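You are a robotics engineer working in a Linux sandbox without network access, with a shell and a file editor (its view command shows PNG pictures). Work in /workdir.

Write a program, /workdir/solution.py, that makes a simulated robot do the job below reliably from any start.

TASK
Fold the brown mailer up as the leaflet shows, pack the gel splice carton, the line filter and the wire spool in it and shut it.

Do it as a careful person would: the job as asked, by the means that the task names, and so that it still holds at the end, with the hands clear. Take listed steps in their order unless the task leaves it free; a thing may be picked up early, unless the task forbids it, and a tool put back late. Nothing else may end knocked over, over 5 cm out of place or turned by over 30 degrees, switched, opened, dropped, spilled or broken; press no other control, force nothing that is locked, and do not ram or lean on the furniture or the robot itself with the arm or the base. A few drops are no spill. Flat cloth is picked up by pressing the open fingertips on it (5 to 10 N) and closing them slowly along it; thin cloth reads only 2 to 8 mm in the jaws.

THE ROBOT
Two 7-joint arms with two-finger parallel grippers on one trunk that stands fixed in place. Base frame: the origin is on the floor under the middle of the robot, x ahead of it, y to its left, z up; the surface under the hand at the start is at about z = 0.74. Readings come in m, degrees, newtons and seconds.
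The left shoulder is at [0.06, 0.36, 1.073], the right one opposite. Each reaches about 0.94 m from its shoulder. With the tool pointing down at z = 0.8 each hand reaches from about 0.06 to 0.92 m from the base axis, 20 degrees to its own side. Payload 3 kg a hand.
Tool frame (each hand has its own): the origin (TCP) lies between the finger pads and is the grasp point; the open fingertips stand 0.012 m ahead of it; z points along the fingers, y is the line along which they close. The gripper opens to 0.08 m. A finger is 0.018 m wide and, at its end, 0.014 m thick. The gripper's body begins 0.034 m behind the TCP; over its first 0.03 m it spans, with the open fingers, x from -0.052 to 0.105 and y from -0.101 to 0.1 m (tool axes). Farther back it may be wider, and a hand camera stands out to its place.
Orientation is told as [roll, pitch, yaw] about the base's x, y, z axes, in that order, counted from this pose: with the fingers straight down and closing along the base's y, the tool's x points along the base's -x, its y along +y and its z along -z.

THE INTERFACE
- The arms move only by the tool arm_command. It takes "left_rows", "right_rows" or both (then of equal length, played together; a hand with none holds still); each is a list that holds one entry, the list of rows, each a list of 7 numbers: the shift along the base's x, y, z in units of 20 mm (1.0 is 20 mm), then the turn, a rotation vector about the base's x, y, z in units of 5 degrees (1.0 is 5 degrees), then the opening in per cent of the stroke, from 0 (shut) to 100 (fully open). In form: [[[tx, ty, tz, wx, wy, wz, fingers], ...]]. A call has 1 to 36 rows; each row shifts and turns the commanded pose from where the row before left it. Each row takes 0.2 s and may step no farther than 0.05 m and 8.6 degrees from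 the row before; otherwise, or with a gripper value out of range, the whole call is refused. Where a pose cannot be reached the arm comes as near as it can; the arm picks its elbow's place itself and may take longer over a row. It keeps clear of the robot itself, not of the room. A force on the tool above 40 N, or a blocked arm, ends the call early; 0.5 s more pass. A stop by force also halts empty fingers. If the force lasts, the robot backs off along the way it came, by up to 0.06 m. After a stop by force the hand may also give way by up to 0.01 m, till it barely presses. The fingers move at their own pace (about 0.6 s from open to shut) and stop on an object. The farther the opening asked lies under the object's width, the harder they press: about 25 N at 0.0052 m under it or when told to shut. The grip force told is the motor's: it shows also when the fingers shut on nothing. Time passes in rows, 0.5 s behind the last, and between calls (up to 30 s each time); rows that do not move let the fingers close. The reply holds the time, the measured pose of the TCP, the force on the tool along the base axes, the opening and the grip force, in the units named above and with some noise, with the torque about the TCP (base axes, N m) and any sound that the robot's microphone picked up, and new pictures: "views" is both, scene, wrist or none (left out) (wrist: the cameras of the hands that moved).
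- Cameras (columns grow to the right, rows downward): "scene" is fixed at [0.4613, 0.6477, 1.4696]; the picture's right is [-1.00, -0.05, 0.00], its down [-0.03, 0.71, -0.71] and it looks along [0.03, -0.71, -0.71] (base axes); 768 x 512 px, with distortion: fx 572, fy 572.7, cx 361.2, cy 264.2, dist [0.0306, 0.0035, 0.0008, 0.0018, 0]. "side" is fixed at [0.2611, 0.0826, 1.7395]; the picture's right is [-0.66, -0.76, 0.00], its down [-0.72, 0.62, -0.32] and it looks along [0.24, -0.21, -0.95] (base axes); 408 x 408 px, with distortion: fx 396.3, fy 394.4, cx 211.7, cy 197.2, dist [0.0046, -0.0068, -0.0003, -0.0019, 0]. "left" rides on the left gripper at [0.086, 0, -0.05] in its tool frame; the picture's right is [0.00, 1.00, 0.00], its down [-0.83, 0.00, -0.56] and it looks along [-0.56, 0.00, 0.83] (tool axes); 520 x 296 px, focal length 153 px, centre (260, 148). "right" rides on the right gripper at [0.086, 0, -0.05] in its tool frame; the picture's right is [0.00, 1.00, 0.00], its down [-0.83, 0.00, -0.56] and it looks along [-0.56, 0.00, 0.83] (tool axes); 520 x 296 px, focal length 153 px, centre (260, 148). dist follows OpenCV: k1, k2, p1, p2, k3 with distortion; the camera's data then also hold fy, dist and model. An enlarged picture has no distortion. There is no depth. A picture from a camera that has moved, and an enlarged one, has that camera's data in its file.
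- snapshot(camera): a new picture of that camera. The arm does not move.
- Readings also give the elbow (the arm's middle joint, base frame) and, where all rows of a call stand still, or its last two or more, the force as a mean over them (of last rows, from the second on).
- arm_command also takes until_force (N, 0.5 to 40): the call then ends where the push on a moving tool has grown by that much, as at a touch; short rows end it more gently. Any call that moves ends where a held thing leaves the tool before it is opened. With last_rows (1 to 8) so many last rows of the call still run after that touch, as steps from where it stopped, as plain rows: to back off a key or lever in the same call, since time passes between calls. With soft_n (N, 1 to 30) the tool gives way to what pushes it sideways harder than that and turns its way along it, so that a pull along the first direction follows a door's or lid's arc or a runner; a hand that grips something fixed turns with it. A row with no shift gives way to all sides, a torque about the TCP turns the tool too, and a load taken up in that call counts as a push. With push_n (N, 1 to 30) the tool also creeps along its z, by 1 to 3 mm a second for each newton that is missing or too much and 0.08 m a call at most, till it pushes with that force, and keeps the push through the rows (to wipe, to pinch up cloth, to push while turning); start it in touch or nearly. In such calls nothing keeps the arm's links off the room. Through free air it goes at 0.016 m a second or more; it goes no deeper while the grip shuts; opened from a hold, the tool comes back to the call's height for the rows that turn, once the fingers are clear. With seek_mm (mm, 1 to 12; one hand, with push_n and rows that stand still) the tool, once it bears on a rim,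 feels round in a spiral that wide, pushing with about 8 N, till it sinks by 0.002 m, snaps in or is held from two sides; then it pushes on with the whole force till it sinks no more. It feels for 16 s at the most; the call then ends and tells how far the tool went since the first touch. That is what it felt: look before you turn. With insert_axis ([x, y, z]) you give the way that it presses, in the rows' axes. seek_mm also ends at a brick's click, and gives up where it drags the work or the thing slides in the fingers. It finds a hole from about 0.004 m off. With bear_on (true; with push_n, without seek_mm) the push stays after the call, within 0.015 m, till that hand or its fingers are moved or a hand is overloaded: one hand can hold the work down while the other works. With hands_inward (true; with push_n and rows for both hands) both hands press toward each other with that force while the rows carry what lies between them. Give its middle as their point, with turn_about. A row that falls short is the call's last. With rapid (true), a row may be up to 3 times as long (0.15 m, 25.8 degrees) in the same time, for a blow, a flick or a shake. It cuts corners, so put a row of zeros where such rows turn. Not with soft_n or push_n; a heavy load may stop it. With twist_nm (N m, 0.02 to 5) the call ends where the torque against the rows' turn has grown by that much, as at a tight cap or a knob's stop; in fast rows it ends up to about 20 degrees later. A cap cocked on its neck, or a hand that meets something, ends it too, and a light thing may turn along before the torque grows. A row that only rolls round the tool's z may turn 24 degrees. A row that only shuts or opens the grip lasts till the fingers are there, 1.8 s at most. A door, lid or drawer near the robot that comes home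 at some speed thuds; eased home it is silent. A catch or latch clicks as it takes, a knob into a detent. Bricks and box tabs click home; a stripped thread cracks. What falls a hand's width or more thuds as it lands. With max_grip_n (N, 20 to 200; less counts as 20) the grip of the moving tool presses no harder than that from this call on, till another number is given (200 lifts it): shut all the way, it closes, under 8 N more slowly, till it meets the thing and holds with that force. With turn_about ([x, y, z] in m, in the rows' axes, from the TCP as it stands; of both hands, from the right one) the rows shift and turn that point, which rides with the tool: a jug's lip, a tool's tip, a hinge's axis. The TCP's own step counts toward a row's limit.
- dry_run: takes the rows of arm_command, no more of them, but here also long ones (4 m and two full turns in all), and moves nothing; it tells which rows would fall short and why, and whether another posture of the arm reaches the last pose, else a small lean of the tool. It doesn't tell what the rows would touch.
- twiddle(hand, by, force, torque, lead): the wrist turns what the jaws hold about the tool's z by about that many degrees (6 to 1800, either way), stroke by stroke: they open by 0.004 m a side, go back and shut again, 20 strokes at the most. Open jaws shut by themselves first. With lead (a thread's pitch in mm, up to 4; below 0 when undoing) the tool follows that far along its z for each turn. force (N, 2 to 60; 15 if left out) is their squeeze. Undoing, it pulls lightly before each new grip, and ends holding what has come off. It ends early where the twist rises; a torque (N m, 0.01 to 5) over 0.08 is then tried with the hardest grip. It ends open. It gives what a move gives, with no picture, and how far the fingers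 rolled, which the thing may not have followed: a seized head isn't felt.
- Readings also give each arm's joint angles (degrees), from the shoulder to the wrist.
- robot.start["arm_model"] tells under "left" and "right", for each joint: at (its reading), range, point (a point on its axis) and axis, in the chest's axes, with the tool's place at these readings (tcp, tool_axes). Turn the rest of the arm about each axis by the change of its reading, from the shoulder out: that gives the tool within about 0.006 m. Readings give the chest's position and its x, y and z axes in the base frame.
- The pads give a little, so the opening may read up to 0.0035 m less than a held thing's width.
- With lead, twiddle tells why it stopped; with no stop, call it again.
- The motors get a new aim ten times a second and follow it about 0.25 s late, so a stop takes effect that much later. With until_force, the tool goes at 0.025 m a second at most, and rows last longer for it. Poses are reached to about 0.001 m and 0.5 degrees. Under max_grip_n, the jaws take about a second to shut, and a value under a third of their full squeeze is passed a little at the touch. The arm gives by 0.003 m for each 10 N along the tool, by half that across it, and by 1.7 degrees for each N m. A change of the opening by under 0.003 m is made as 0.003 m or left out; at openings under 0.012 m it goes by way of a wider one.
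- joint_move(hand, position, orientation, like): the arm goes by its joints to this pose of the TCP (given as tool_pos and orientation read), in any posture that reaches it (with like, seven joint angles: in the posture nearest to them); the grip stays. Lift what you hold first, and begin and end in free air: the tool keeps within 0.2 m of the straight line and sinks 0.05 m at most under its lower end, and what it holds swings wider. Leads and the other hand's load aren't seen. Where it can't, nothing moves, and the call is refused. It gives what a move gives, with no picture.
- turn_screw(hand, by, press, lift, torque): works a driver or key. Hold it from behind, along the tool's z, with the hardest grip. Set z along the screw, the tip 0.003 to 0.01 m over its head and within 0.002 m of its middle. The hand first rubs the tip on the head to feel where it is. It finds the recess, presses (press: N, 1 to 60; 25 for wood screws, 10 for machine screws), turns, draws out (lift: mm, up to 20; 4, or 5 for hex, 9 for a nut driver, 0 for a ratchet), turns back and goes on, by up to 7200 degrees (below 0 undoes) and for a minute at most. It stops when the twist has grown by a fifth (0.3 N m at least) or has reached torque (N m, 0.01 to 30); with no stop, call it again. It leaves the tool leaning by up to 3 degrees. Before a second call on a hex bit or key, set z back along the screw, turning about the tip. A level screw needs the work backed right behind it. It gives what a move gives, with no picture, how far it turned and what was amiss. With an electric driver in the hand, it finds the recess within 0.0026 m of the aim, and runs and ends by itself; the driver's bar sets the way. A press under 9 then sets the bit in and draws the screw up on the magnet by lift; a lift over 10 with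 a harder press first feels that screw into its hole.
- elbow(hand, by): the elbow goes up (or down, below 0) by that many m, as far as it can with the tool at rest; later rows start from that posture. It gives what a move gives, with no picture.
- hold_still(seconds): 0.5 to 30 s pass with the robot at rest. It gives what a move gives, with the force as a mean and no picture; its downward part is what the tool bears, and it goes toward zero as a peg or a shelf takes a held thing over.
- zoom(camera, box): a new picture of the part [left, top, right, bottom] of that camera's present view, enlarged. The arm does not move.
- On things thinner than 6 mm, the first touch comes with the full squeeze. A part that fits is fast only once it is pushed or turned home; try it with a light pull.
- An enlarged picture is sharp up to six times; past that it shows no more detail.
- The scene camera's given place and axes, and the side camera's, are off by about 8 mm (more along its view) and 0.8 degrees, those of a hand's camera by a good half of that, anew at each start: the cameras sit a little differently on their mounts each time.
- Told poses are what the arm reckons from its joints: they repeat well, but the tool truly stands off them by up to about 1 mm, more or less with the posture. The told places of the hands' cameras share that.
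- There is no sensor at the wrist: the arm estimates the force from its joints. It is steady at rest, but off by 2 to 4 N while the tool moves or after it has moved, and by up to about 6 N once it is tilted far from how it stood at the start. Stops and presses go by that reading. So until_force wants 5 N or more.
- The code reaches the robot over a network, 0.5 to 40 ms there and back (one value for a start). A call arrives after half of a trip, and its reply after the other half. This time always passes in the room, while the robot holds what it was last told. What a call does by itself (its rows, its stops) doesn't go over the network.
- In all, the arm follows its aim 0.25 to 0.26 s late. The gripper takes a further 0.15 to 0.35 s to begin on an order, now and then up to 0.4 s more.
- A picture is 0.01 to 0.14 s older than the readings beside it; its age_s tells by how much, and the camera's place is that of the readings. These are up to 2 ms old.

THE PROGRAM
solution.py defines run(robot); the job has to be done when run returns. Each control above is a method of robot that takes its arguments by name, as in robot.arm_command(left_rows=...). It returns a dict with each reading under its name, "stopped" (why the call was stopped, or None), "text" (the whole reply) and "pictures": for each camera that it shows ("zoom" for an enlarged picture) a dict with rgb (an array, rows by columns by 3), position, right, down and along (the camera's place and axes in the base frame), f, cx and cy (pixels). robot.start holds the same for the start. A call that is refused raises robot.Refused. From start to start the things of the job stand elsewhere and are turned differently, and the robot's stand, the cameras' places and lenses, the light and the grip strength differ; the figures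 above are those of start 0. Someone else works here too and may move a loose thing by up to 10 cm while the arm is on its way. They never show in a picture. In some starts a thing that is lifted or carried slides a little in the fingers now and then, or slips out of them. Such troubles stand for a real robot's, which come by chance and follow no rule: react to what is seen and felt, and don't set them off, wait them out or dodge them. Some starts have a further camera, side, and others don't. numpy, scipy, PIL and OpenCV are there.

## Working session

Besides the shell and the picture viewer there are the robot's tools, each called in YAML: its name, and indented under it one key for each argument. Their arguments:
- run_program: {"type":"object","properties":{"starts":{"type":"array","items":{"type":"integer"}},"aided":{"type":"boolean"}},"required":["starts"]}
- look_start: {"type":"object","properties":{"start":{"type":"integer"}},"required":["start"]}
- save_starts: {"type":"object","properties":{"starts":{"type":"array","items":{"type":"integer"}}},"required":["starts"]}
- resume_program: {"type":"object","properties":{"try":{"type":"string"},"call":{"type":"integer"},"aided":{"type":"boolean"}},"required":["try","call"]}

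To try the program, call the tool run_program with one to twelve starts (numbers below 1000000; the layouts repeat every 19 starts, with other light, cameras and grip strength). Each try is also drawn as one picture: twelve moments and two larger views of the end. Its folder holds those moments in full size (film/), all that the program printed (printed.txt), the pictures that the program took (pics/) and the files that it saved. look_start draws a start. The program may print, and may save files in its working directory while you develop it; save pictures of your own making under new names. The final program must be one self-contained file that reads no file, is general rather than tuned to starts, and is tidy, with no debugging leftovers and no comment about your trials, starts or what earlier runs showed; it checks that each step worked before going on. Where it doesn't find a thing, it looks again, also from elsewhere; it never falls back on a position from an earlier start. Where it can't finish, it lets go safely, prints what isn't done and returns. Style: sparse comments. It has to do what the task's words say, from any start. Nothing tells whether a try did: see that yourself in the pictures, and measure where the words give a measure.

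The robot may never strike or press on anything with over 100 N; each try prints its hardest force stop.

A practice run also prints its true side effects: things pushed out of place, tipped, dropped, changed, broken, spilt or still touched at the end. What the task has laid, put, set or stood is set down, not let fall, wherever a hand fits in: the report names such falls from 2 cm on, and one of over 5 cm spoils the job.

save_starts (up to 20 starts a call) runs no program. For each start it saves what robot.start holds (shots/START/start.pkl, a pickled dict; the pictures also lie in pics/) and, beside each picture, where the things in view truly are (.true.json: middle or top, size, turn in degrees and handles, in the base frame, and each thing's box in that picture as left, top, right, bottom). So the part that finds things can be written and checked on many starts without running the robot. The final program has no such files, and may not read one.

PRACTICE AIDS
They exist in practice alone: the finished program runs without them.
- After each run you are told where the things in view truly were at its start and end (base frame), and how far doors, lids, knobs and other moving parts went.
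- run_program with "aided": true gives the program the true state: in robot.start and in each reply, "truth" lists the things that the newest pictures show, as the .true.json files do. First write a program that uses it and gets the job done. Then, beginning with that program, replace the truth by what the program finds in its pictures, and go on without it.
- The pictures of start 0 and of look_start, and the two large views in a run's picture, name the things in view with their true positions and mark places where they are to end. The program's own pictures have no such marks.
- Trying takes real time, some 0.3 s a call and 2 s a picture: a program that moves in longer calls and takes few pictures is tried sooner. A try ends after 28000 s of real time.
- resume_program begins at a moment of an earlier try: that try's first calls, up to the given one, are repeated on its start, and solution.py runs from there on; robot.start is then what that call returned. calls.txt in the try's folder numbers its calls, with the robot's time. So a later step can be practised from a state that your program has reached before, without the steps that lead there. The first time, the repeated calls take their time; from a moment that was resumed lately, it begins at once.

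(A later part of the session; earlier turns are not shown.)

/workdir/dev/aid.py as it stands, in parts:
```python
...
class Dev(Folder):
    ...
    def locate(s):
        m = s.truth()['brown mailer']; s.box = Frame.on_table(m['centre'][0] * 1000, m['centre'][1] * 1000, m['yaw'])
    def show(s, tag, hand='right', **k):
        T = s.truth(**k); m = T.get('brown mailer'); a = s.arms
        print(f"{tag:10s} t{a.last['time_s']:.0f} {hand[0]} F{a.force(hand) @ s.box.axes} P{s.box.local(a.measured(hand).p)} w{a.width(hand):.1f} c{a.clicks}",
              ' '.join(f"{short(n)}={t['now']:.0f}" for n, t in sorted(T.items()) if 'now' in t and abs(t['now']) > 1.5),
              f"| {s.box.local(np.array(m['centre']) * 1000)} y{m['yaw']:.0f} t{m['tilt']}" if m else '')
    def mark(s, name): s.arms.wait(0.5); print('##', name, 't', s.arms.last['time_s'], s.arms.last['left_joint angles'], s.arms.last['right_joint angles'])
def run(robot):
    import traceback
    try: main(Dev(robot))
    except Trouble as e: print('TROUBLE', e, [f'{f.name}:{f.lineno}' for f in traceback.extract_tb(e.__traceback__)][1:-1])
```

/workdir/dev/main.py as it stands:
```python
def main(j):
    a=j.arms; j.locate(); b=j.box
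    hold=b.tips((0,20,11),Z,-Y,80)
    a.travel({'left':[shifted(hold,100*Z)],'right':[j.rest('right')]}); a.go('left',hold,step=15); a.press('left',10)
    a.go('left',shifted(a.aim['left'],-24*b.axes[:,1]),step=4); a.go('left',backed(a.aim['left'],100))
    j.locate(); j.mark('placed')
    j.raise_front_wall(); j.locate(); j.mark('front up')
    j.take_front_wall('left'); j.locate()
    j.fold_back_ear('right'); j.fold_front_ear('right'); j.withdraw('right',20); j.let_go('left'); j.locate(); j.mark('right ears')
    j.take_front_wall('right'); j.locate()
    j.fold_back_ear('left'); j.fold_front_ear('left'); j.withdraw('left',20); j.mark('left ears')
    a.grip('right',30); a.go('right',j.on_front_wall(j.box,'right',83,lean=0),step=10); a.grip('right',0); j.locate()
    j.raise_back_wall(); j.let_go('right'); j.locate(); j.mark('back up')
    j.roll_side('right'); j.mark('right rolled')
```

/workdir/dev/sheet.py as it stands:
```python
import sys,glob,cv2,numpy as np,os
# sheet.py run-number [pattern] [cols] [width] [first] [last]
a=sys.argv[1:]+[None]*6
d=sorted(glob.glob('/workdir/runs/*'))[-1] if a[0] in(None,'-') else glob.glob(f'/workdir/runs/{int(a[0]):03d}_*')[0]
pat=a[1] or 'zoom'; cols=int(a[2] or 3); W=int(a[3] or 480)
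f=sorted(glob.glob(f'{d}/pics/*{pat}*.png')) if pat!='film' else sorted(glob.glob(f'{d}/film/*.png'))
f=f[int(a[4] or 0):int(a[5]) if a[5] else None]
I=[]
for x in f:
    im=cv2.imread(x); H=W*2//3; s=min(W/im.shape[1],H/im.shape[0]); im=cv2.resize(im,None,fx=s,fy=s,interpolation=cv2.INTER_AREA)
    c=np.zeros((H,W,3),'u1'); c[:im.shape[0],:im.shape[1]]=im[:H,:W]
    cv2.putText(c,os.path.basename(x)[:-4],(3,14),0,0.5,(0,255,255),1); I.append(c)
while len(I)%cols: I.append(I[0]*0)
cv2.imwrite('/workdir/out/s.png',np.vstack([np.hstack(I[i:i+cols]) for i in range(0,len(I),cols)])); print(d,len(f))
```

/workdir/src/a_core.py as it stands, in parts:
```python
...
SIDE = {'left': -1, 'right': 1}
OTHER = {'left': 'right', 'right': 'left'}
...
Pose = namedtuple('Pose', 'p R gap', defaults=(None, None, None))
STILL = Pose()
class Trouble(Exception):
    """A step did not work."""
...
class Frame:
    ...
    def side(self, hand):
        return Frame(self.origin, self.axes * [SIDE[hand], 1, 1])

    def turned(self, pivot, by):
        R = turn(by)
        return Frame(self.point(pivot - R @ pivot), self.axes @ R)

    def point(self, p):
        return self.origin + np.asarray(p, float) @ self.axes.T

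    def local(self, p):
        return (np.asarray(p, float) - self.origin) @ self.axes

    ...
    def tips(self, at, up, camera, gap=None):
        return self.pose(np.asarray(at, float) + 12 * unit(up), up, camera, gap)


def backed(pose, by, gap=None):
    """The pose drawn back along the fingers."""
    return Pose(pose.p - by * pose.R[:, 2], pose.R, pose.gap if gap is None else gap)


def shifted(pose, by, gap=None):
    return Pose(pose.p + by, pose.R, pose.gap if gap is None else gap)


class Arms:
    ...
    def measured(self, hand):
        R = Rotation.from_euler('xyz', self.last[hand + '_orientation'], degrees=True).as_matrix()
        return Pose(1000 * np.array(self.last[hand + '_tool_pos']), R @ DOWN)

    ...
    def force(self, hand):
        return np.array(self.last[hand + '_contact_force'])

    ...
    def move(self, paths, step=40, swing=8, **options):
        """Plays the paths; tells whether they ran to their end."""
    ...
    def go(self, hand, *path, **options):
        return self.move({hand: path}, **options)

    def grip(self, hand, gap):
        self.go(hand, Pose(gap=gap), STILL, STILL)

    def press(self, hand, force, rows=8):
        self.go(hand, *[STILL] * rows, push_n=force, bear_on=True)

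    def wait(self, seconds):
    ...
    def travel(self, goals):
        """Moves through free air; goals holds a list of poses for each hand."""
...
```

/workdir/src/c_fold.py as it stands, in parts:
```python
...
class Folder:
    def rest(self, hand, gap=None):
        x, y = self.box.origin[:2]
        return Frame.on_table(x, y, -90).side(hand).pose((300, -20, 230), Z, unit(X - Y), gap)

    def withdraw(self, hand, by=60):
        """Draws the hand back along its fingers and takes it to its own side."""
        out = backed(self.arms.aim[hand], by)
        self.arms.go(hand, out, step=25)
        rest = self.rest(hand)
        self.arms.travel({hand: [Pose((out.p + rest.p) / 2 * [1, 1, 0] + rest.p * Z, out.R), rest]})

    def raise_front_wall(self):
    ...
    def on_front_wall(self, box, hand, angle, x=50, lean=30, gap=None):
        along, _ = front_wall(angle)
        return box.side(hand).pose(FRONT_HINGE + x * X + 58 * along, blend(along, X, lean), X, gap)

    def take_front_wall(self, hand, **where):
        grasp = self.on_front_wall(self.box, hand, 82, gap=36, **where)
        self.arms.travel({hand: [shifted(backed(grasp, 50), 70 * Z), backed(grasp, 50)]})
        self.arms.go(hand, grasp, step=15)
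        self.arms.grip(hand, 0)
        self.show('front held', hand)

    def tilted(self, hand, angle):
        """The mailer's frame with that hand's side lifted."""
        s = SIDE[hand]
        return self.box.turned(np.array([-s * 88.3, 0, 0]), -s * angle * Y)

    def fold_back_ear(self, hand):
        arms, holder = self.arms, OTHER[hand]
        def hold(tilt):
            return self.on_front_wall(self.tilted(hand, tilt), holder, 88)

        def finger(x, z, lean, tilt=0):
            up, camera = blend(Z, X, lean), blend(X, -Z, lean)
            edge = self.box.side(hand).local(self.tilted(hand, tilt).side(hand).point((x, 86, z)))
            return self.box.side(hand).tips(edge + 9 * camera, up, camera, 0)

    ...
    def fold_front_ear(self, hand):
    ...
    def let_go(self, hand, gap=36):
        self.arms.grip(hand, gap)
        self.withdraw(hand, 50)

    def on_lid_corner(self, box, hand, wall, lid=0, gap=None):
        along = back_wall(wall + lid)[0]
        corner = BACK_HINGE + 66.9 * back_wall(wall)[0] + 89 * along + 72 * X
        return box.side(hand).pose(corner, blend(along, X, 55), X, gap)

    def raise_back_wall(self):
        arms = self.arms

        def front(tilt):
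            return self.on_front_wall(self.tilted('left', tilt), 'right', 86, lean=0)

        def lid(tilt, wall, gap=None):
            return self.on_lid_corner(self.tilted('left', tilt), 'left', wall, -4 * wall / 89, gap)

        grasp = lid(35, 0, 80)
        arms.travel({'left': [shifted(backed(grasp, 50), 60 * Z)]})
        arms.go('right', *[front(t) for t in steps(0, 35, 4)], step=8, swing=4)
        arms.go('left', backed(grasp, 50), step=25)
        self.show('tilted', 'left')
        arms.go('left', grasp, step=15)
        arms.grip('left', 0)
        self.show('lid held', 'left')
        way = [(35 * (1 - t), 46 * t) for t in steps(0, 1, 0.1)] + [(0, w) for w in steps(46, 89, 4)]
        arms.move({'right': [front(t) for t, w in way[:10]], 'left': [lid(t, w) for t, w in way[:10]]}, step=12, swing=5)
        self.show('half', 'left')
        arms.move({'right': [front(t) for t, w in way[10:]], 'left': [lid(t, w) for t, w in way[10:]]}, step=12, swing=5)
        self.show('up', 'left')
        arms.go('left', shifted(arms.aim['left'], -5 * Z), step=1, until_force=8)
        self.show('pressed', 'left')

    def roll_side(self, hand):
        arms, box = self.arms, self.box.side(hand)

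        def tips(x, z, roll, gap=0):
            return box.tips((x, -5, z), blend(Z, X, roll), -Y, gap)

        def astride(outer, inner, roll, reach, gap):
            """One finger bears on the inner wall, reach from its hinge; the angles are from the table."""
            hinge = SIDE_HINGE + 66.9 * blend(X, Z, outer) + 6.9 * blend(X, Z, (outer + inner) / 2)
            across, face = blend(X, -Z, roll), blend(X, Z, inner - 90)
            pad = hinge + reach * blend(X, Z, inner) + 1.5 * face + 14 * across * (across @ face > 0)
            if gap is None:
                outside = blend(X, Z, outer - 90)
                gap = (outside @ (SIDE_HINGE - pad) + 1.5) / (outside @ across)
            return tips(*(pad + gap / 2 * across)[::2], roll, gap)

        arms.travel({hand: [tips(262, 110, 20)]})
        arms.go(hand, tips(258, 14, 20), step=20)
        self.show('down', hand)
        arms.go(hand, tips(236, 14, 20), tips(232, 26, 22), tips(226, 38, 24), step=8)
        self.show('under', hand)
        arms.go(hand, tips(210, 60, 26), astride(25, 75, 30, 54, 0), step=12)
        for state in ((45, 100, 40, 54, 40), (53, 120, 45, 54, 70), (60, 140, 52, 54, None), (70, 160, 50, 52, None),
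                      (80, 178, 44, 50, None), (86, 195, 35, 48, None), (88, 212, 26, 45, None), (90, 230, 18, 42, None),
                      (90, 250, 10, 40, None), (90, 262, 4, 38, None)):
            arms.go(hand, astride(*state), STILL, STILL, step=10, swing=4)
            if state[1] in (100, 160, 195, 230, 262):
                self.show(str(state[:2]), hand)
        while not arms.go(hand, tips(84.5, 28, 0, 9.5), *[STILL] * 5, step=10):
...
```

run_program:
  starts: [4]
  aided: true

```text
start 4: the program ran to its end; ended at 26 s after 14 calls; force stops 1, the hardest at 40 N; side effects: mailer is still touched; picture: runs/032_start4/film.png
truly, at the start (base frame, m): brown mailer middle [0.464, 0.012, 0.741], turned -88.0 degrees; gel splice carton middle [0.421, -0.313, 0.748], turned -17.0 degrees; brown mailer inside top [0.468, 0.012, 0.743], turned -88.0 degrees; line filter middle [0.62, -0.296, 0.749], turned -141.0 degrees; wire spool middle [0.692, 0.205, 0.748], turned -13.0 degrees; brown mailer left lid wing middle [0.629, 0.118, 0.741], turned to 0.0 degrees (shut 90.0, open 0.0); brown mailer left back ear middle [0.544, 0.122, 0.741], turned to 0.0 degrees (shut 90.0, open 0.0); brown mailer right inner wall middle [0.469, -0.183, 0.741], turned to -0.0 degrees (shut 90.0, open 0.0); brown mailer left inner wall middle [0.458, 0.207, 0.741], turned to -0.0 degrees (shut 90.0, open 0.0); brown mailer left wall top middle [0.459, 0.171, 0.741], turned to -0.0 degrees (shut 90.0, open 0.0); brown mailer lid middle [0.632, 0.017, 0.741], turned to -0.0 degrees (shut 90.0, open 0.0); leaflet middle [0.918, 0.078, 0.873], turned -87.0 degrees; brown mailer left outer wall middle [0.46, 0.134, 0.741], turned to -0.0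 degrees (shut 90.0, open 0.0); brown mailer tuck flap middle [0.712, 0.019, 0.741], turned to -0.0 degrees (shut 90.0, open 0.0); brown mailer right wall top middle [0.468, -0.147, 0.741], turned to -0.0 degrees (shut 90.0, open 0.0); splice tray middle [0.685, 0.475, 0.745], turned -1.0 degrees
truly, at the end (base frame, m): brown mailer middle [0.454, 0.011, 0.741], turned -87.0 degrees; gel splice carton middle [0.421, -0.313, 0.748], turned -17.0 degrees; brown mailer inside top [0.458, 0.011, 0.743], turned -87.0 degrees; line filter middle [0.62, -0.296, 0.749], turned -141.0 degrees; wire spool middle [0.692, 0.205, 0.748], turned -13.0 degrees; brown mailer right front ear middle [0.375, -0.101, 0.742], turned to 0.0 degrees (shut 90.0, open 0.0); brown mailer front wall middle [0.369, 0.007, 0.742], turned to 0.7 degrees (shut 90.0, open 0.0); brown mailer back wall middle [0.539, 0.015, 0.741], turned to -0.0 degrees (shut 90.0, open 0.0); brown mailer left outer wall middle [0.447, 0.133, 0.742], turned to 0.0 degrees (shut 90.0, open 0.0); brown mailer left back ear middle [0.532, 0.123, 0.742], turned to 0.1 degrees (shut 90.0, open 0.0); brown mailer left wall top middle [0.446, 0.17, 0.742], turned to -0.0 degrees (shut 90.0, open 0.0); brown mailer left front ear middle [0.365, 0.114, 0.742], turned to 0.0 degrees (shut 90.0, open 0.0); brown mailer right outer wall middle [0.46, -0.111, 0.742], turned to 0.0 degrees (shut 90.0, open 0.0); brown mailer lid middle [0.622, 0.019, 0.742], turned to 0.0 degrees (shut 90.0, open 0.0); brown mailer left inner wall middle [0.444, 0.206, 0.742], turned to -0.0 degrees (shut 90.0, open 0.0); brown mailer left lid wing middle [0.616, 0.121, 0.742], turned to 0.0 degrees (shut 90.0, open 0.0)
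truly, parts that move: brown mailer left lid wing turns from 90 (shut) to 0 (open) degrees: 0 at the start, 0 to 0 on the way, 0 at the end; brown mailer left back ear turns from 90 (shut) to 0 (open) degrees: 0 at the start, 0 to 0.1 on the way, 0.1 at the end; brown mailer right inner wall turns from 90 (shut) to 0 (open) degrees: -0 at the start, -0 to -0 on the way, -0 at the end; brown mailer left inner wall turns from 90 (shut) to 0 (open) degrees: -0 at the start, -0 to -0 on the way, -0 at the end; brown mailer left wall top turns from 90 (shut) to 0 (open) degrees: -0 at the start, -0 to -0 on the way, -0 at the end; brown mailer lid turns from 90 (shut) to 0 (open) degrees: -0 at the start, -0 to -0 on the way, 0 at the end; brown mailer left outer wall turns from 90 (shut) to 0 (open) degrees: -0 at the start, -0 to -0 on the way, 0 at the end; brown mailer tuck flap turns from 90 (shut) to 0 (open) degrees: -0 at the start, -0 to -0 on the way, -0 at the end
## placed t 10.6 [27.8, 18.7, 12.7, 131.4, -7.9, 30.6, 48.4] [7.4, -18.5, 3.2, 154.9, 1.6, 43.5, -35.6]
TROUBLE a hand ran into something: stopped in row 7 (left hand): the force on the tool passed its limit at 40 N (th ['main:427', 'raise_front_wall:250', 'go:169']
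```

```bash
cd /workdir; python3 - <<'E'
s=open('src/a_core.py').read()
s=s.replace("""    def press(self, hand, force, rows=8):
        self.go(hand, *[STILL] * rows, push_n=force, bear_on=True)
""","""    def press(self, hand, force):
        \"\"\"Lowers the hand onto what lies just under it and keeps bearing on that.\"\"\"
        if self.go(hand, shifted(self.aim[hand], -14 * Z), step=1.5, until_force=6):
            raise Trouble('nothing was felt under the %s hand' % hand)
        self.go(hand, *[STILL] * 6, push_n=force, bear_on=True)
""")
open('src/a_core.py','w').write(s)
s=open('dev/main.py').read()
s=s.replace("step=4); a.go('left',backed(a.aim['left'],100))","step=4,push_n=12); j.show('dragged','left'); a.go('left',backed(a.aim['left'],100))")
open('dev/main.py','w').write(s)
E
dev/mk
```

```text
(no output)
```

run_program:
  starts: [4]
  aided: true

```text
start 4: the program ran to its end; ended at 202 s after 130 calls; force stops 1, the hardest at 43 N; side effects: mailer lid is still touched; mailer flap is still touched; mailer left dust is still touched; mailer right side is still touched; mailer right inner is still touched; picture: runs/033_start4/film.png
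truly, at the start (base frame, m): brown mailer middle [0.464, 0.012, 0.741], turned -88.0 degrees; gel splice carton middle [0.421, -0.313, 0.748], turned -17.0 degrees; brown mailer inside top [0.468, 0.012, 0.743], turned -88.0 degrees; line filter middle [0.62, -0.296, 0.749], turned -141.0 degrees; wire spool middle [0.692, 0.205, 0.748], turned -13.0 degrees; brown mailer left lid wing middle [0.629, 0.118, 0.741], turned to 0.0 degrees (shut 90.0, open 0.0); brown mailer left back ear middle [0.544, 0.122, 0.741], turned to 0.0 degrees (shut 90.0, open 0.0); brown mailer right inner wall middle [0.469, -0.183, 0.741], turned to -0.0 degrees (shut 90.0, open 0.0); brown mailer left inner wall middle [0.458, 0.207, 0.741], turned to -0.0 degrees (shut 90.0, open 0.0); brown mailer left wall top middle [0.459, 0.171, 0.741], turned to -0.0 degrees (shut 90.0, open 0.0); brown mailer lid middle [0.632, 0.017, 0.741], turned to -0.0 degrees (shut 90.0, open 0.0); leaflet middle [0.918, 0.078, 0.873], turned -87.0 degrees; brown mailer left outer wall middle [0.46, 0.134, 0.741], turned to -0.0 degrees (shut 90.0, open 0.0); brown mailer tuck flap middle [0.712, 0.019, 0.741], turned to -0.0 degrees (shut 90.0, open 0.0); brown mailer right wall top middle [0.468, -0.147, 0.741], turned to -0.0 degrees (shut 90.0, open 0.0); splice tray middle [0.685, 0.475, 0.745], turned -1.0 degrees
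truly, at the end (base frame, m): brown mailer middle [0.435, 0.006, 0.742], turned -86.0 degrees; gel splice carton middle [0.421, -0.313, 0.748], turned -17.0 degrees; brown mailer inside top [0.439, 0.006, 0.744], turned -86.0 degrees; line filter middle [0.62, -0.296, 0.749], turned -141.0 degrees; wire spool middle [0.692, 0.205, 0.748], turned -13.0 degrees; brown mailer right inner wall middle [0.438, -0.054, 0.801], turned to 119.4 degrees (shut 90.0, open 0.0); brown mailer right wall top middle [0.44, -0.083, 0.813], turned to -1.9 degrees (shut 90.0, open 0.0); brown mailer right outer wall middle [0.44, -0.082, 0.776], turned to 89.5 degrees (shut 90.0, open 0.0); brown mailer right front ear middle [0.407, -0.069, 0.774], turned to 120.8 degrees (shut 90.0, open 0.0); brown mailer left lid wing middle [0.504, 0.112, 0.857], turned to -0.0 degrees (shut 90.0, open 0.0); brown mailer tuck flap middle [0.518, 0.011, 0.937], turned to -0.0 degrees (shut 90.0, open 0.0); brown mailer lid middle [0.511, 0.011, 0.857], turned to 11.2 degrees (shut 90.0, open 0.0); brown mailer front wall middle [0.383, 0.003, 0.775], turned to 89.2 degrees (shut 90.0, open 0.0); brown mailer right back ear middle [0.514, -0.093, 0.771], turned to -31.8 degrees (shut 90.0, open 0.0); brown mailer back wall middle [0.496, 0.01, 0.776], turned to 72.3 degrees (shut 90.0, open 0.0); brown mailer right lid wing middle [0.513, -0.09, 0.857], turned to 8.8 degrees (shut 90.0, open 0.0)
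truly, parts that move: brown mailer left lid wing turns from 90 (shut) to 0 (open) degrees: 0 at the start, 0 to 1.4 on the way, -0 at the end; brown mailer left back ear turns from 90 (shut) to 0 (open) degrees: 0 at the start, 0 to 152.3 on the way, 88.7 at the end; brown mailer right inner wall turns from 90 (shut) to 0 (open) degrees: -0 at the start, -0 to 119.4 on the way, 119.4 at the end; brown mailer left inner wall turns from 90 (shut) to 0 (open) degrees: -0 at the start, -0 to 0.2 on the way, 0.2 at the end; brown mailer left wall top turns from 90 (shut) to 0 (open) degrees: -0 at the start, -0 to 3.1 on the way, 0.9 at the end; brown mailer lid turns from 90 (shut) to 0 (open) degrees: -0 at the start, -0.3 to 11.3 on the way, 11.2 at the end; brown mailer left outer wall turns from 90 (shut) to 0 (open) degrees: -0 at the start, -0 to 3 on the way, 0 at the end; brown mailer tuck flap turns from 90 (shut) to 0 (open) degrees: -0 at the start, -0 to -0 on the way, -0 at the end
 P[-128.6   87.5   30.6] w0.0 c0 FW=88 LBE=40 RFE=94 | [2.  0.9 2. ] y-88 t0
ear over   t126 l F[-0.1 -0.2  1.1] P[-61.9  86.5  31.1] w0.0 c0 FW=87 LBE=152 RFE=94 | [1.1 0.9 2. ] y-87 t0
ear free   t129 l F[-0.3  0.8  0.5] P[-106.4   86.2  106.6] w0.0 c0 FW=88 LBE=89 RFE=94 | [1.1 0.9 2. ] y-87 t0
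ear over   t142 l F[0.7 1.5 0.1] P[-59.6 -30.9  57.9] w0.0 c0 FW=83 LBE=89 LFE=159 RFE=94 | [ 1.  -0.1  2. ] y-87 t0
ear free   t145 l F[ 0.   0.1 -0.2] P[-110.   -41.   124.8] w0.0 c0 FW=83 LBE=89 LFE=93 RFE=94 | [ 1.  -0.1  2. ] y-87 t0
## left ears t 148.9 [-9.4, -22.2, 17.8, 157.4, 9.6, 44.1, -44.8] [74.6, 21.7, -28.7, 141.9, 109.5, 27.2, -149.6]
tilted     t160 l F[ 0.5  0.8 -0.2] P[-75.5 236.9 117.3] w79.9 c0 FW=93 LFE=93 RBE=16 RFE=94 ROW=34 | [22.  -0.2 58. ] y-87 t35
lid held   t163 l F[2.2 1.3 0.8] P[-41.6 208.7  93.8] w2.6 c0 BW=-2 FW=88 LBE=89 LFE=93 RFE=94 ROW=33 | [19. -1. 53.] y-87 t34
half       t168 l F[-0.1  6.7  2.1] P[-73.  166.1 113.2] w2.6 c0 BW=30 FW=93 LBE=89 LFE=93 lid=10 RBE=3 RFE=94 ROW=8 | [-0.3 -5.   6. ] y-87 t5
up         t170 l F[-0.6  4.1  6.4] P[-72.4  63.  159.3] w2.6 c0 BW=83 FW=87 LBE=89 lid=3 RBE=-7 RFE=94 RLW=9 ROW=6 | [-0.1 -2.   2. ] y-87 t0
pressed    t172 l F[-1.   2.6 -0.3] P[-72.4  62.5 159.3] w2.6 c0 BW=83 FW=87 LBE=89 lid=3 RBE=-7 RFE=94 RLW=9 ROW=6 | [-0.2 -3.   2. ] y-87 t0
## back up t 178.1 [-31.9, 21.7, 53.7, 136.5, 74.9, 36.3, -132.5] [133.7, 37.6, -121.0, 154.8, 41.2, 54.2, -65.2]
down       t182 r F[ 1.1 -2.   1.3] P[264.1  -5.3  24.4] w0.0 c0 BW=74 LBE=89 LFE=93 lid=10 RBE=-6 RLW=9 ROW=7 | [-0.1 -1.   2. ] y-87 t1
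under      t184 r F[ 5.  -1.9 -1.8] P[233.6  -5.4  49. ] w0.0 c0 BW=76 LBE=89 LFE=93 lid=9 RBE=-7 RFE=94 RIW=10 ROW=8 RWT=11 | [-4.   0.2  2. ] y-87 t1
(45, 100)  t187 r F[ 3.1 -2.  -1. ] P[165.7  -5.2  96.2] w40.0 c0 BW=75 LBE=89 lid=9 RBE=-14 RFE=94 RIW=12 RLW=9 ROW=33 RWT=56 | [-0.9  1.1  2. ] y-87 t1
(70, 160)  t192 r F[ 5.3 -1.9  1. ] P[93.3 -5.4 71.3] w67.1 c0 BW=74 FW=82 lid=10 RBE=-19 RFE=94 RIW=11 RLW=9 ROW=64 RWT=80 | [-3.  -0.8  3. ] y-87 t1
(86, 195)  t194 r F[ 4.1 -3.2  9.9] P[74.7 -5.2 57.5] w62.5 c0 BW=74 FW=84 lid=10 RBE=-22 RFE=109 RIW=50 RLW=9 ROW=76 RWT=61 | [-4.1 -1.8  3. ] y-87 t1
(90, 230)  t201 r F[-8.7 -0.7 27.6] P[71.4 -5.3 57.6] w51.0 c0 BW=74 FW=88 lid=10 RBE=-30 RFE=116 RIW=116 RLW=9 ROW=87 | [-0.1 -2.   2. ] y-87 t1
TROUBLE a hand ran into something: stopped in row 4 (right hand): the force on the tool passed its limit at 43 N (t ['main:437', 'roll_side:384', 'go:169']
```

```bash
cd /workdir; head -12 runs/033*/printed.txt | cut -c1-170; python3 dev/sheet.py 33 zoom 3 520 7 13
```

```text
dragged    t10 l F[-0.5  3.5 12.2] P[ 0.3 -1.5 14.9] w80.1 c0  | [  0.5 -15.    1. ] y-88 t0
## placed t 12.4 [28.0, 18.8, 12.4, 131.5, -7.9, 30.4, 48.5] [7.3, -18.5, 3.4, 155.1, 1.2, 43.1, -35.2]
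scooped    t30 r F[ 2.5 -7.5 -2.8] P[  57.6 -122.8   26.5] w0.0 c0 FW=21 | [1. 1. 2.] y-88 t0
over       t41 r F[-1.1 -6.1  7.8] P[ 56.2 -20.9  43.9] w0.0 c0 FW=141 LFE=-12 RFE=-12 | [1. 1. 1.] y-87 t0
released   t43 r F[-1.4 -0.2  0.5] P[ 56.8 -85.8  60.3] w0.0 c0 FW=82 | [1. 1. 1.] y-87 t0
## front up t 49.5 [-0.1, 39.8, 32.2, 114.2, -8.4, 53.9, -141.8] [7.5, -21.5, 3.3, 157.8, 1.8, 43.2, -35.4]
front held t57 l F[ 0.1  0.1 -0.2] P[-49.2 -59.4  58.9] w2.9 c0 FW=82 | [0.1 1.  2. ] y-87 t0
tilted     t61 l F[ 2.4 -0.5  4.5] P[-60.8 -52.8  66.9] w2.9 c0 FW=87 LOW=3 LWT=3 | [-6.9  2.4 15. ] y-87 t6
ear lifted t66 r F[ 3.1 -1.3  0.1] P[129.3  85.7  29.4] w0.0 c0 FW=88 | [-0.9  2.   3. ] y-87 t1
ear over   t75 r F[ 1.1 -0.2  0.6] P[63.8 86.1 30.4] w0.0 c0 FW=88 | [-1.9  1.1  2. ] y-87 t1
ear free   t78 r F[-0.  -0.4  0.3] P[109.7  86.3 106.6] w0.0 c0 FW=88 | [-1.9  1.1  2. ] y-87 t1
ear over   t92 r F[-0.2  2.2  2. ] P[ 61.9 -31.9  58.1] w0.0 c0 FW=82 RFE=162 | [-1.9  1.1  2. ] y-87 t0
/workdir/runs/033_start4 6
```

View /workdir/out/s.png

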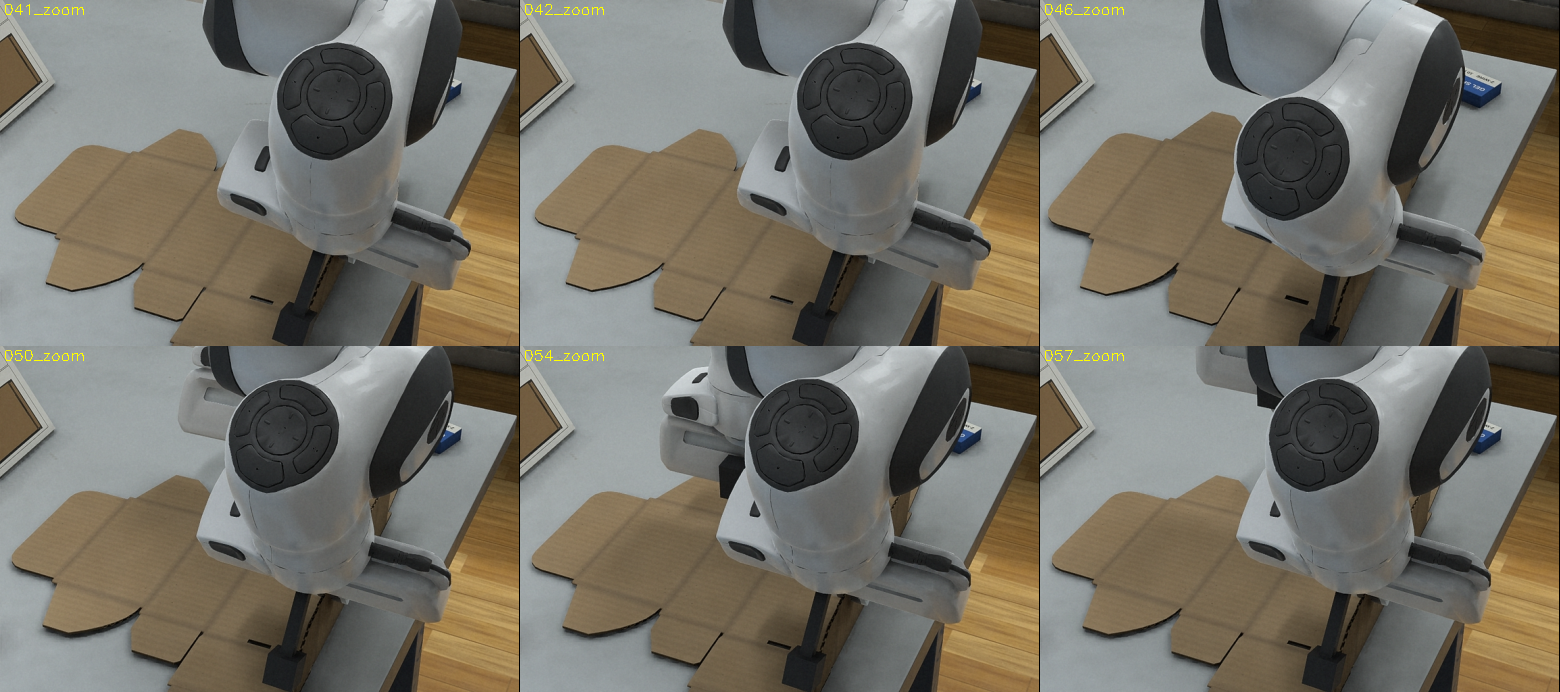

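```bash
cd /workdir; head -4 runs/019*/printed.txt | cut -c1-190; sed -n 13,19p runs/033*/printed.txt | cut -c1-170; sed -n 38,50p runs/033*/calls.txt | tr '\n' ';'
```

```text
tilt [ 2.1 -0.3  5.7] [-57.8 -58.   53.7] 0.0026 FW=82 LBE=2 LOW=3 LWT=2 RFE=78 | box [-3.   1.1 11. ] yaw -88.0 tilt 5
touch [ 1.9 -1.1 -1.8] [239.3  -4.4  25.5] 0.0 FW=82 LBE=2 LOW=3 LWT=2 RFE=78 | box [-3.   1.1 11. ] yaw -88.0 tilt 5
down [ 3.1 -0.4 -2.5] [230.5  -4.8  48.9] 0.0 FW=82 LBE=1 LOW=1 LWT=1 RFE=78 RIW=10 ROW=12 RWT=10 | box [-2.  0.  2.] yaw -88.0 tilt 1
c1 [ 4.8 -1.1 -0.7] [186.6  -4.5  90.5] 0.0 FW=82 LBE=1 LOW=1 LWT=1 RFE=78 RIW=15 ROW=20 RWT=41 | box [-2.  1.  2.] yaw -88.0 tilt 0
ear free   t94 r F[-1.1  0.4  0.2] P[112.2 -41.8 125. ] w0.0 c0 FW=83 RFE=94 | [-1.9  1.1  2. ] y-87 t0
## right ears t 103.2 [-47.1, -36.7, 57.3, 155.3, 38.9, 53.6, -66.5] [20.4, -21.3, -10.6, 157.4, -5.3, 43.3, -30.3]
front held t109 r F[ 1.1 -2.5 -0.2] P[ 50.9 -58.9  58.1] w2.9 c0 FW=82 RFE=94 | [0. 0. 2.] y-87 t0
tilted     t112 r F[ 1.7 -2.2  0.4] P[ 62.9 -53.1  65.1] w2.9 c0 FW=90 RBE=6 RFE=94 ROW=10 | [ 3.  -0.2 20. ] y-87 t11
ear lifted t117 l F[-2.   0.3  0.3] P[-128.6   87.5   30.6] w0.0 c0 FW=88 LBE=40 RFE=94 | [2.  0.9 2. ] y-88 t0
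ear over   t126 l F[-0.1 -0.2  1.1] P[-61.9  86.5  31.1] w0.0 c0 FW=87 LBE=152 RFE=94 | [1.1 0.9 2. ] y-87 t0
ear free   t129 l F[-0.3  0.8  0.5] P[-106.4   86.2  106.6] w0.0 c0 FW=88 LBE=89 RFE=94 | [1.1 0.9 2. ] y-87 t0
38 63.7 s arm_command;39 65.6 s arm_command;40 65.6 s zoom;41 69.6 s arm_command;42 75.1 s hold_still;43 75.1 s zoom;44 77.0 s arm_command;45 78.0 s arm_command;46 78.0 s zoom;47 79.0 s arm_command;48 80.3 s arm_command;49 81.6 s arm_command;50 86.0 s arm_command;
```

```bash
cd /workdir; python3 - <<'E'
s=open('src/c_fold.py').read()
s=s.replace('''    def tilted(self, hand, angle):
        """The mailer's frame with that hand's side lifted."""
        s = SIDE[hand]
        return self.box.turned(np.array([-s * 88.3, 0, 0]), -s * angle * Y)

    def fold_back_ear(self, hand):''','''    def tilted(self, hand, angle, pivot=88.3):
        """The mailer's frame with that hand's side lifted."""
        s = SIDE[hand]
        return self.box.turned(np.array([-s * pivot, 0, 0]), -s * angle * Y)

    def fold_back_ear(self, hand, pivot):''')
s=s.replace("self.tilted(hand, tilt), holder, 88)","self.tilted(hand, tilt, pivot), holder, 88)").replace("self.tilted(hand, tilt).side(hand)","self.tilted(hand, tilt, pivot).side(hand)")
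s=s.replace("""        arms.go('left', shifted(arms.aim['left'], -5 * Z), step=1, until_force=8)
        self.show('pressed', 'left')
""","""        self.bear_down('left')

    def bear_down(self, hand, force=15):
        arms = self.arms
        for _ in range(8):
            missing = force - arms.force(hand)[2]
            if missing < 2:
                break
            arms.go(hand, shifted(arms.aim[hand], -min(2, 0.2 * missing) * Z), STILL, STILL)
        self.show('pressed', hand)

    def take_lid_corner(self, hand, wall):
        grasp = self.on_lid_corner(self.box, hand, wall, -2, 50)
        self.arms.travel({hand: [shifted(backed(grasp, 50), 40 * Z), backed(grasp, 50)]})
        self.arms.go(hand, grasp, step=15)
        self.arms.grip(hand, 0)
        self.show('lid held', hand)
""")
s=s.replace("""    def roll_side(self, hand):
        arms, box = self.arms, self.box.side(hand)
""","""    def roll_side(self, hand):
        arms, box, holder = self.arms, self.box.side(hand), OTHER[hand]
        held = arms.aim[holder]

        def hold(tilt):
            lifted = self.tilted(hand, tilt)
            return Pose(lifted.point(self.box.local(held.p)), lifted.axes @ self.box.axes.T @ held.R)
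""")
s=s.replace("""        arms.go(hand, tips(258, 14, 20), step=20)
        self.show('down', hand)
        arms.go(hand, tips(236, 14, 20), tips(232, 26, 22), tips(226, 38, 24), step=8)
""","""        arms.go(holder, hold(3), hold(6), step=5, swing=2)
        arms.go(hand, tips(258, 14, 20), step=20)
        self.show('down', hand)
        arms.go(hand, tips(238, 14, 20), step=8)
        arms.move({hand: [tips(232, 26, 22), tips(226, 38, 24)], holder: [hold(3), hold(0)]}, step=5)
""")
open('src/c_fold.py','w').write(s)
s=open('dev/aid.py').read()
s=s.replace("P{s.box.local(a.measured(hand).p)} w","P{s.box.local(a.measured(hand).p)} e{(a.measured(hand).p - a.aim[hand].p) @ s.box.axes} w")
s=s.replace("    try: main(Dev(robot))","    try: stages(Dev(robot))")
s+='''def stages(j):
    on = False; j.locate()
    for f in STAGES:
        on |= f.__name__ == FIRST
        if on: f(j, j.arms); j.mark(f.__name__); j.locate()
        if f.__name__ == LAST: break
'''
open('dev/aid.py','w').write(s)
E
cat > dev/mk <<'E'
#!/bin/bash
cd /workdir; (cat src/a_core.py src/c_fold.py dev/aid.py dev/main.py; echo "FIRST,LAST='$1','$2'") > solution.py; python3 -m py_compile solution.py
E
cat > dev/marks <<'E'
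#!/usr/bin/env python3
import sys,glob
d=sorted(glob.glob('/workdir/runs/*'))[-1] if len(sys.argv)<2 else glob.glob(f'/workdir/runs/{int(sys.argv[1]):03d}_*')[0]
C=[l.split() for l in open(d+'/calls.txt')]
print(d.split('/')[-1],[(l.split()[1],[c[0] for c in C if c[3]=='hold_still' and abs(float(c[1])-float(l.split()[3]))<0.11]) for l in open(d+'/printed.txt') if l.startswith('##')])
E
chmod +x dev/marks
cat > dev/main.py <<'E'
def place(j,a):
    b=j.box; hold=b.tips((0,20,11),Z,-Y,80)
    a.travel({'left':[shifted(hold,100*Z)],'right':[j.rest('right')]}); a.go('left',hold,step=15); a.press('left',10)
    a.go('left',shifted(a.aim['left'],-24*b.axes[:,1]),step=4,push_n=12); a.go('left',backed(a.aim['left'],100))
def front(j,a): j.raise_front_wall()
def ears_r(j,a):
    j.take_front_wall('left'); j.locate()
    j.fold_back_ear('right',127); j.fold_front_ear('right'); j.withdraw('right',20); j.let_go('left')
def ears_l(j,a):
    j.take_front_wall('right'); j.locate()
    j.fold_back_ear('left',88); j.fold_front_ear('left'); j.withdraw('left',20)
def back(j,a):
    a.grip('right',30); a.go('right',j.on_front_wall(j.box,'right',83,lean=0),step=10); a.grip('right',0); j.locate()
    j.raise_back_wall(); j.let_go('right')
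def roll_r(j,a): j.roll_side('right'); j.withdraw('right',20); j.let_go('left',50)
def roll_l(j,a): j.take_lid_corner('right',87); j.locate(); j.bear_down('right',12); j.roll_side('left'); j.withdraw('left',20); j.let_go('right',50)
STAGES=[place,front,ears_r,ears_l,back,roll_r,roll_l]
E
dev/mk ears_r roll_l; dev/marks
```

```text
Traceback (most recent call last):
  File "/workdir/dev/marks", line 5, in <module>
    print(d.split('/')[-1],[(l.split()[1],[c[0] for c in C if c[3]=='hold_still' and abs(float(c[1])-float(l.split()[3]))<0.11]) for l in open(d+'/printed.txt') if l.startswith('##')])
                                                                                                     ~~~~~^^^^^^^^^^^^^^
ValueError: could not convert string to float: 't'
```

```bash
cd /workdir; sed -i "s/float(l.split()\[3\])/float(l.split(' t ')[1].split()[0])/" dev/marks; dev/marks
```

```text
033_start4 [('placed', ['10']), ('front', ['28']), ('right', ['61']), ('left', ['89']), ('back', ['111'])]
```

resume_program:
  try: "033_start4"
  call: 28
  aided: true

```text
start 4: the program ran to its end; ended at 241 s after 141 calls; force stops 0; side effects: none; picture: runs/034_start4/film.png
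truly, at the start (base frame, m): brown mailer middle [0.464, 0.012, 0.741], turned -88.0 degrees; gel splice carton middle [0.421, -0.313, 0.748], turned -17.0 degrees; brown mailer inside top [0.468, 0.012, 0.743], turned -88.0 degrees; line filter middle [0.62, -0.296, 0.749], turned -141.0 degrees; wire spool middle [0.692, 0.205, 0.748], turned -13.0 degrees; brown mailer left lid wing middle [0.629, 0.118, 0.741], turned to 0.0 degrees (shut 90.0, open 0.0); brown mailer left back ear middle [0.544, 0.122, 0.741], turned to 0.0 degrees (shut 90.0, open 0.0); brown mailer right inner wall middle [0.469, -0.183, 0.741], turned to -0.0 degrees (shut 90.0, open 0.0); brown mailer left inner wall middle [0.458, 0.207, 0.741], turned to -0.0 degrees (shut 90.0, open 0.0); brown mailer left wall top middle [0.459, 0.171, 0.741], turned to -0.0 degrees (shut 90.0, open 0.0); brown mailer lid middle [0.632, 0.017, 0.741], turned to -0.0 degrees (shut 90.0, open 0.0); leaflet middle [0.918, 0.078, 0.873], turned -87.0 degrees; brown mailer left outer wall middle [0.46, 0.134, 0.741], turned to -0.0 degrees (shut 90.0, open 0.0); brown mailer tuck flap middle [0.712, 0.019, 0.741], turned to -0.0 degrees (shut 90.0, open 0.0); brown mailer right wall top middle [0.468, -0.147, 0.741], turned to -0.0 degrees (shut 90.0, open 0.0); splice tray middle [0.685, 0.475, 0.745], turned -1.0 degrees
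truly, at the end (base frame, m): brown mailer middle [0.369, -0.008, 0.742], turned -68.0 degrees; gel splice carton middle [0.421, -0.313, 0.748], turned -17.0 degrees; brown mailer inside top [0.373, -0.006, 0.743], turned -68.0 degrees; line filter middle [0.62, -0.296, 0.749], turned -141.0 degrees; wire spool middle [0.692, 0.205, 0.748], turned -13.0 degrees; brown mailer right inner wall middle [0.407, -0.101, 0.811], turned to 64.1 degrees (shut 90.0, open 0.0); brown mailer right lid wing middle [0.534, -0.051, 0.821], turned to 9.8 degrees (shut 90.0, open 0.0); brown mailer right back ear middle [0.458, -0.065, 0.78], turned to 86.9 degrees (shut 90.0, open 0.0); brown mailer right wall top middle [0.418, -0.129, 0.796], turned to 44.7 degrees (shut 90.0, open 0.0); brown mailer lid middle [0.499, 0.044, 0.818], turned to 0.8 degrees (shut 90.0, open 0.0); brown mailer right outer wall middle [0.41, -0.11, 0.767], turned to 50.1 degrees (shut 90.0, open 0.0); brown mailer back wall middle [0.441, 0.021, 0.763], turned to 40.7 degrees (shut 90.0, open 0.0); brown mailer right front ear middle [0.37, -0.099, 0.776], turned to 89.2 degrees (shut 90.0, open 0.0); brown mailer tuck flap middle [0.555, 0.066, 0.871], turned to 0.3 degrees (shut 90.0, open 0.0); brown mailer front wall middle [0.317, -0.028, 0.774], turned to 82.0 degrees (shut 90.0, open 0.0); brown mailer left back ear middle [0.395, 0.094, 0.78], turned to 88.9 degrees (shut 90.0, open 0.0)
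truly, parts that move: brown mailer left lid wing turns from 90 (shut) to 0 (open) degrees: 0 at the start, 0 to 1.3 on the way, 0.4 at the end; brown mailer left back ear turns from 90 (shut) to 0 (open) degrees: 0 at the start, 0 to 152.7 on the way, 88.9 at the end; brown mailer right inner wall turns from 90 (shut) to 0 (open) degrees: -0 at the start, -0 to 110.4 on the way, 64.1 at the end; brown mailer left inner wall turns from 90 (shut) to 0 (open) degrees: -0 at the start, -0 to 1.3 on the way, 1 at the end; brown mailer left wall top turns from 90 (shut) to 0 (open) degrees: -0 at the start, -0 to 5.8 on the way, 0.9 at the end; brown mailer lid turns from 90 (shut) to 0 (open) degrees: -0 at the start, -0.2 to 10.3 on the way, 0.8 at the end; brown mailer left outer wall turns from 90 (shut) to 0 (open) degrees: -0 at the start, -0.4 to 6 on the way, -0 at the end; brown mailer tuck flap turns from 90 (shut) to 0 (open) degrees: -0 at the start, -0 to 0.3 on the way, 0.3 at the end
d=5 RBE=88 RFE=93 ROW=16 | [-0.2 -3.   2. ] y-86 t0
## back t 178.7 [-31.2, 21.4, 52.7, 136.5, 75.3, 36.6, -133.7] [133.7, 37.2, -120.5, 154.2, 39.6, 54.4, -63.9]
down       t183 r F[ 1.8 -1.1  0.6] P[262.5  -4.3  25.6] e[0.4 0.7 0.3] w0.0 c0 BW=81 LBE=89 LFE=92 LOW=6 lid=5 RLW=10 ROW=16 | [-1.   0.1 10. ] y-87 t6
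under      t186 r F[ 4.4 -1.6 -0.4] P[231.8  -4.7  49.5] e[0.9 0.3 0.5] w0.0 c0 BW=81 LBE=89 LFE=92 lid=5 RBE=88 RFE=93 RIW=2 ROW=20 RWT=2 | [0. 0. 2.] y-87 t0
(45, 100)  t189 r F[ 2.7 -1.7 -1.3] P[163.9  -4.6  95.9] e[ 0.3  0.4 -0.3] w39.8 c0 BW=80 LBE=89 lid=6 RBE=88 RFE=93 RIW=6 RLW=10 ROW=62 RWT=11 | [-1.1 -0.9  2. ] y-87 t0
(70, 160)  t194 r F[ 3.1 -1.3  1.2] P[91.5 -4.3 72.2] e[0.7 0.7 0.5] w67.8 c0 BW=80 FW=82 lid=6 RBE=99 RFE=102 RIW=13 RLW=10 ROW=92 RWT=39 | [-1.1 -1.9  1. ] y-87 t0
(86, 195)  t197 r F[ 1.6 -0.7  0.9] P[73.2 -4.6 54.4] e[0.1 0.4 0.6] w62.0 c0 BW=80 FW=82 lid=6 RBE=99 RFE=94 RIW=22 RLW=10 ROW=91 RWT=80 | [-1.1 -1.9  1. ] y-87 t0
(90, 230)  t200 r F[-0.1 -1.7  1.9] P[75.5 -4.  45.4] e[0.1 1.  0.3] w38.3 c0 BW=80 FW=82 lid=6 RBE=90 RFE=90 RIW=60 RLW=10 ROW=89 RWT=80 | [-1.1 -1.9  1. ] y-87 t0
(90, 262)  t203 r F[-3.8 -1.6  0.1] P[82.  -4.2 43. ] e[-1.1  0.8  0.1] w15.8 c0 BW=80 FW=82 lid=5 RBE=89 RFE=89 RIW=94 RLW=10 ROW=89 RWT=77 | [-1.1 -1.9  2. ] y-87 t0
squeezed   t207 r F[ 2.  -0.5  8.1] P[84.5 -4.  42.7] e[0.  1.  2.7] w9.0 c0 BW=80 FW=82 lid=5 RBE=90 RFE=90 RIW=110 RLW=10 ROW=90 RWT=70 | [-0.1 -2.   1. ] y-87 t0
pushed     t209 r F[ 3.8 -5.5 27.9] P[84.4 -4.  42.6] e[ 0.6 -0.8  8.4] w9.0 c0 BW=80 FW=82 lid=5 RBE=90 RFE=90 RIW=110 RLW=10 ROW=90 RWT=70 | [-1.1 -1.9  2. ] y-87 t0
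free       t213 r F[ 0.1 -1.  -0.6] P[ 85.4  -6.4 110.2] e[ 0.9 -1.4 -1.8] w32.1 c0 FW=82 LBE=89 lid=7 RBE=87 RFE=89 RIW=64 RLW=10 ROW=51 RWT=45 | [ 0.8 -4.   2. ] y-87 t0
## roll_r t 223.8 [-52.0, -43.7, 61.2, 155.3, 45.3, 58.2, -72.1] [141.8, 32.6, -128.0, 155.9, 33.5, 50.8, -58.7]
lid held   t230 r F[ 2.2 -1.5  0.1] P[ 70.8  63.3 156.4] e[-1.2  0.5 -0.6] w0.0 c0 BW=41 FW=82 LBE=89 RBE=87 RFE=89 RIW=64 RLW=10 ROW=50 RWT=45 | [0. 0. 2.] y-68 t0
pressed    t239 r F[ 1.1 -2.5 -0.3] P[ 70.9  63.1 140.8] e[-1.1  0.4 -0.2] w0.0 c0 BW=41 FW=82 LBE=89 RBE=87 RFE=89 RIW=64 RLW=10 ROW=50 RWT=45 | [0. 0. 2.] y-68 t0
TROUBLE a pose is out of reach: left hand out of reach, approached as far as the arm can: row 6 (row 6: joint 4 at its end (1 is at the shoulder); short by 0.011 m and 3.0 degrees) ['stages:450', 'roll_l:467', 'roll_side:395', 'travel:208']
```

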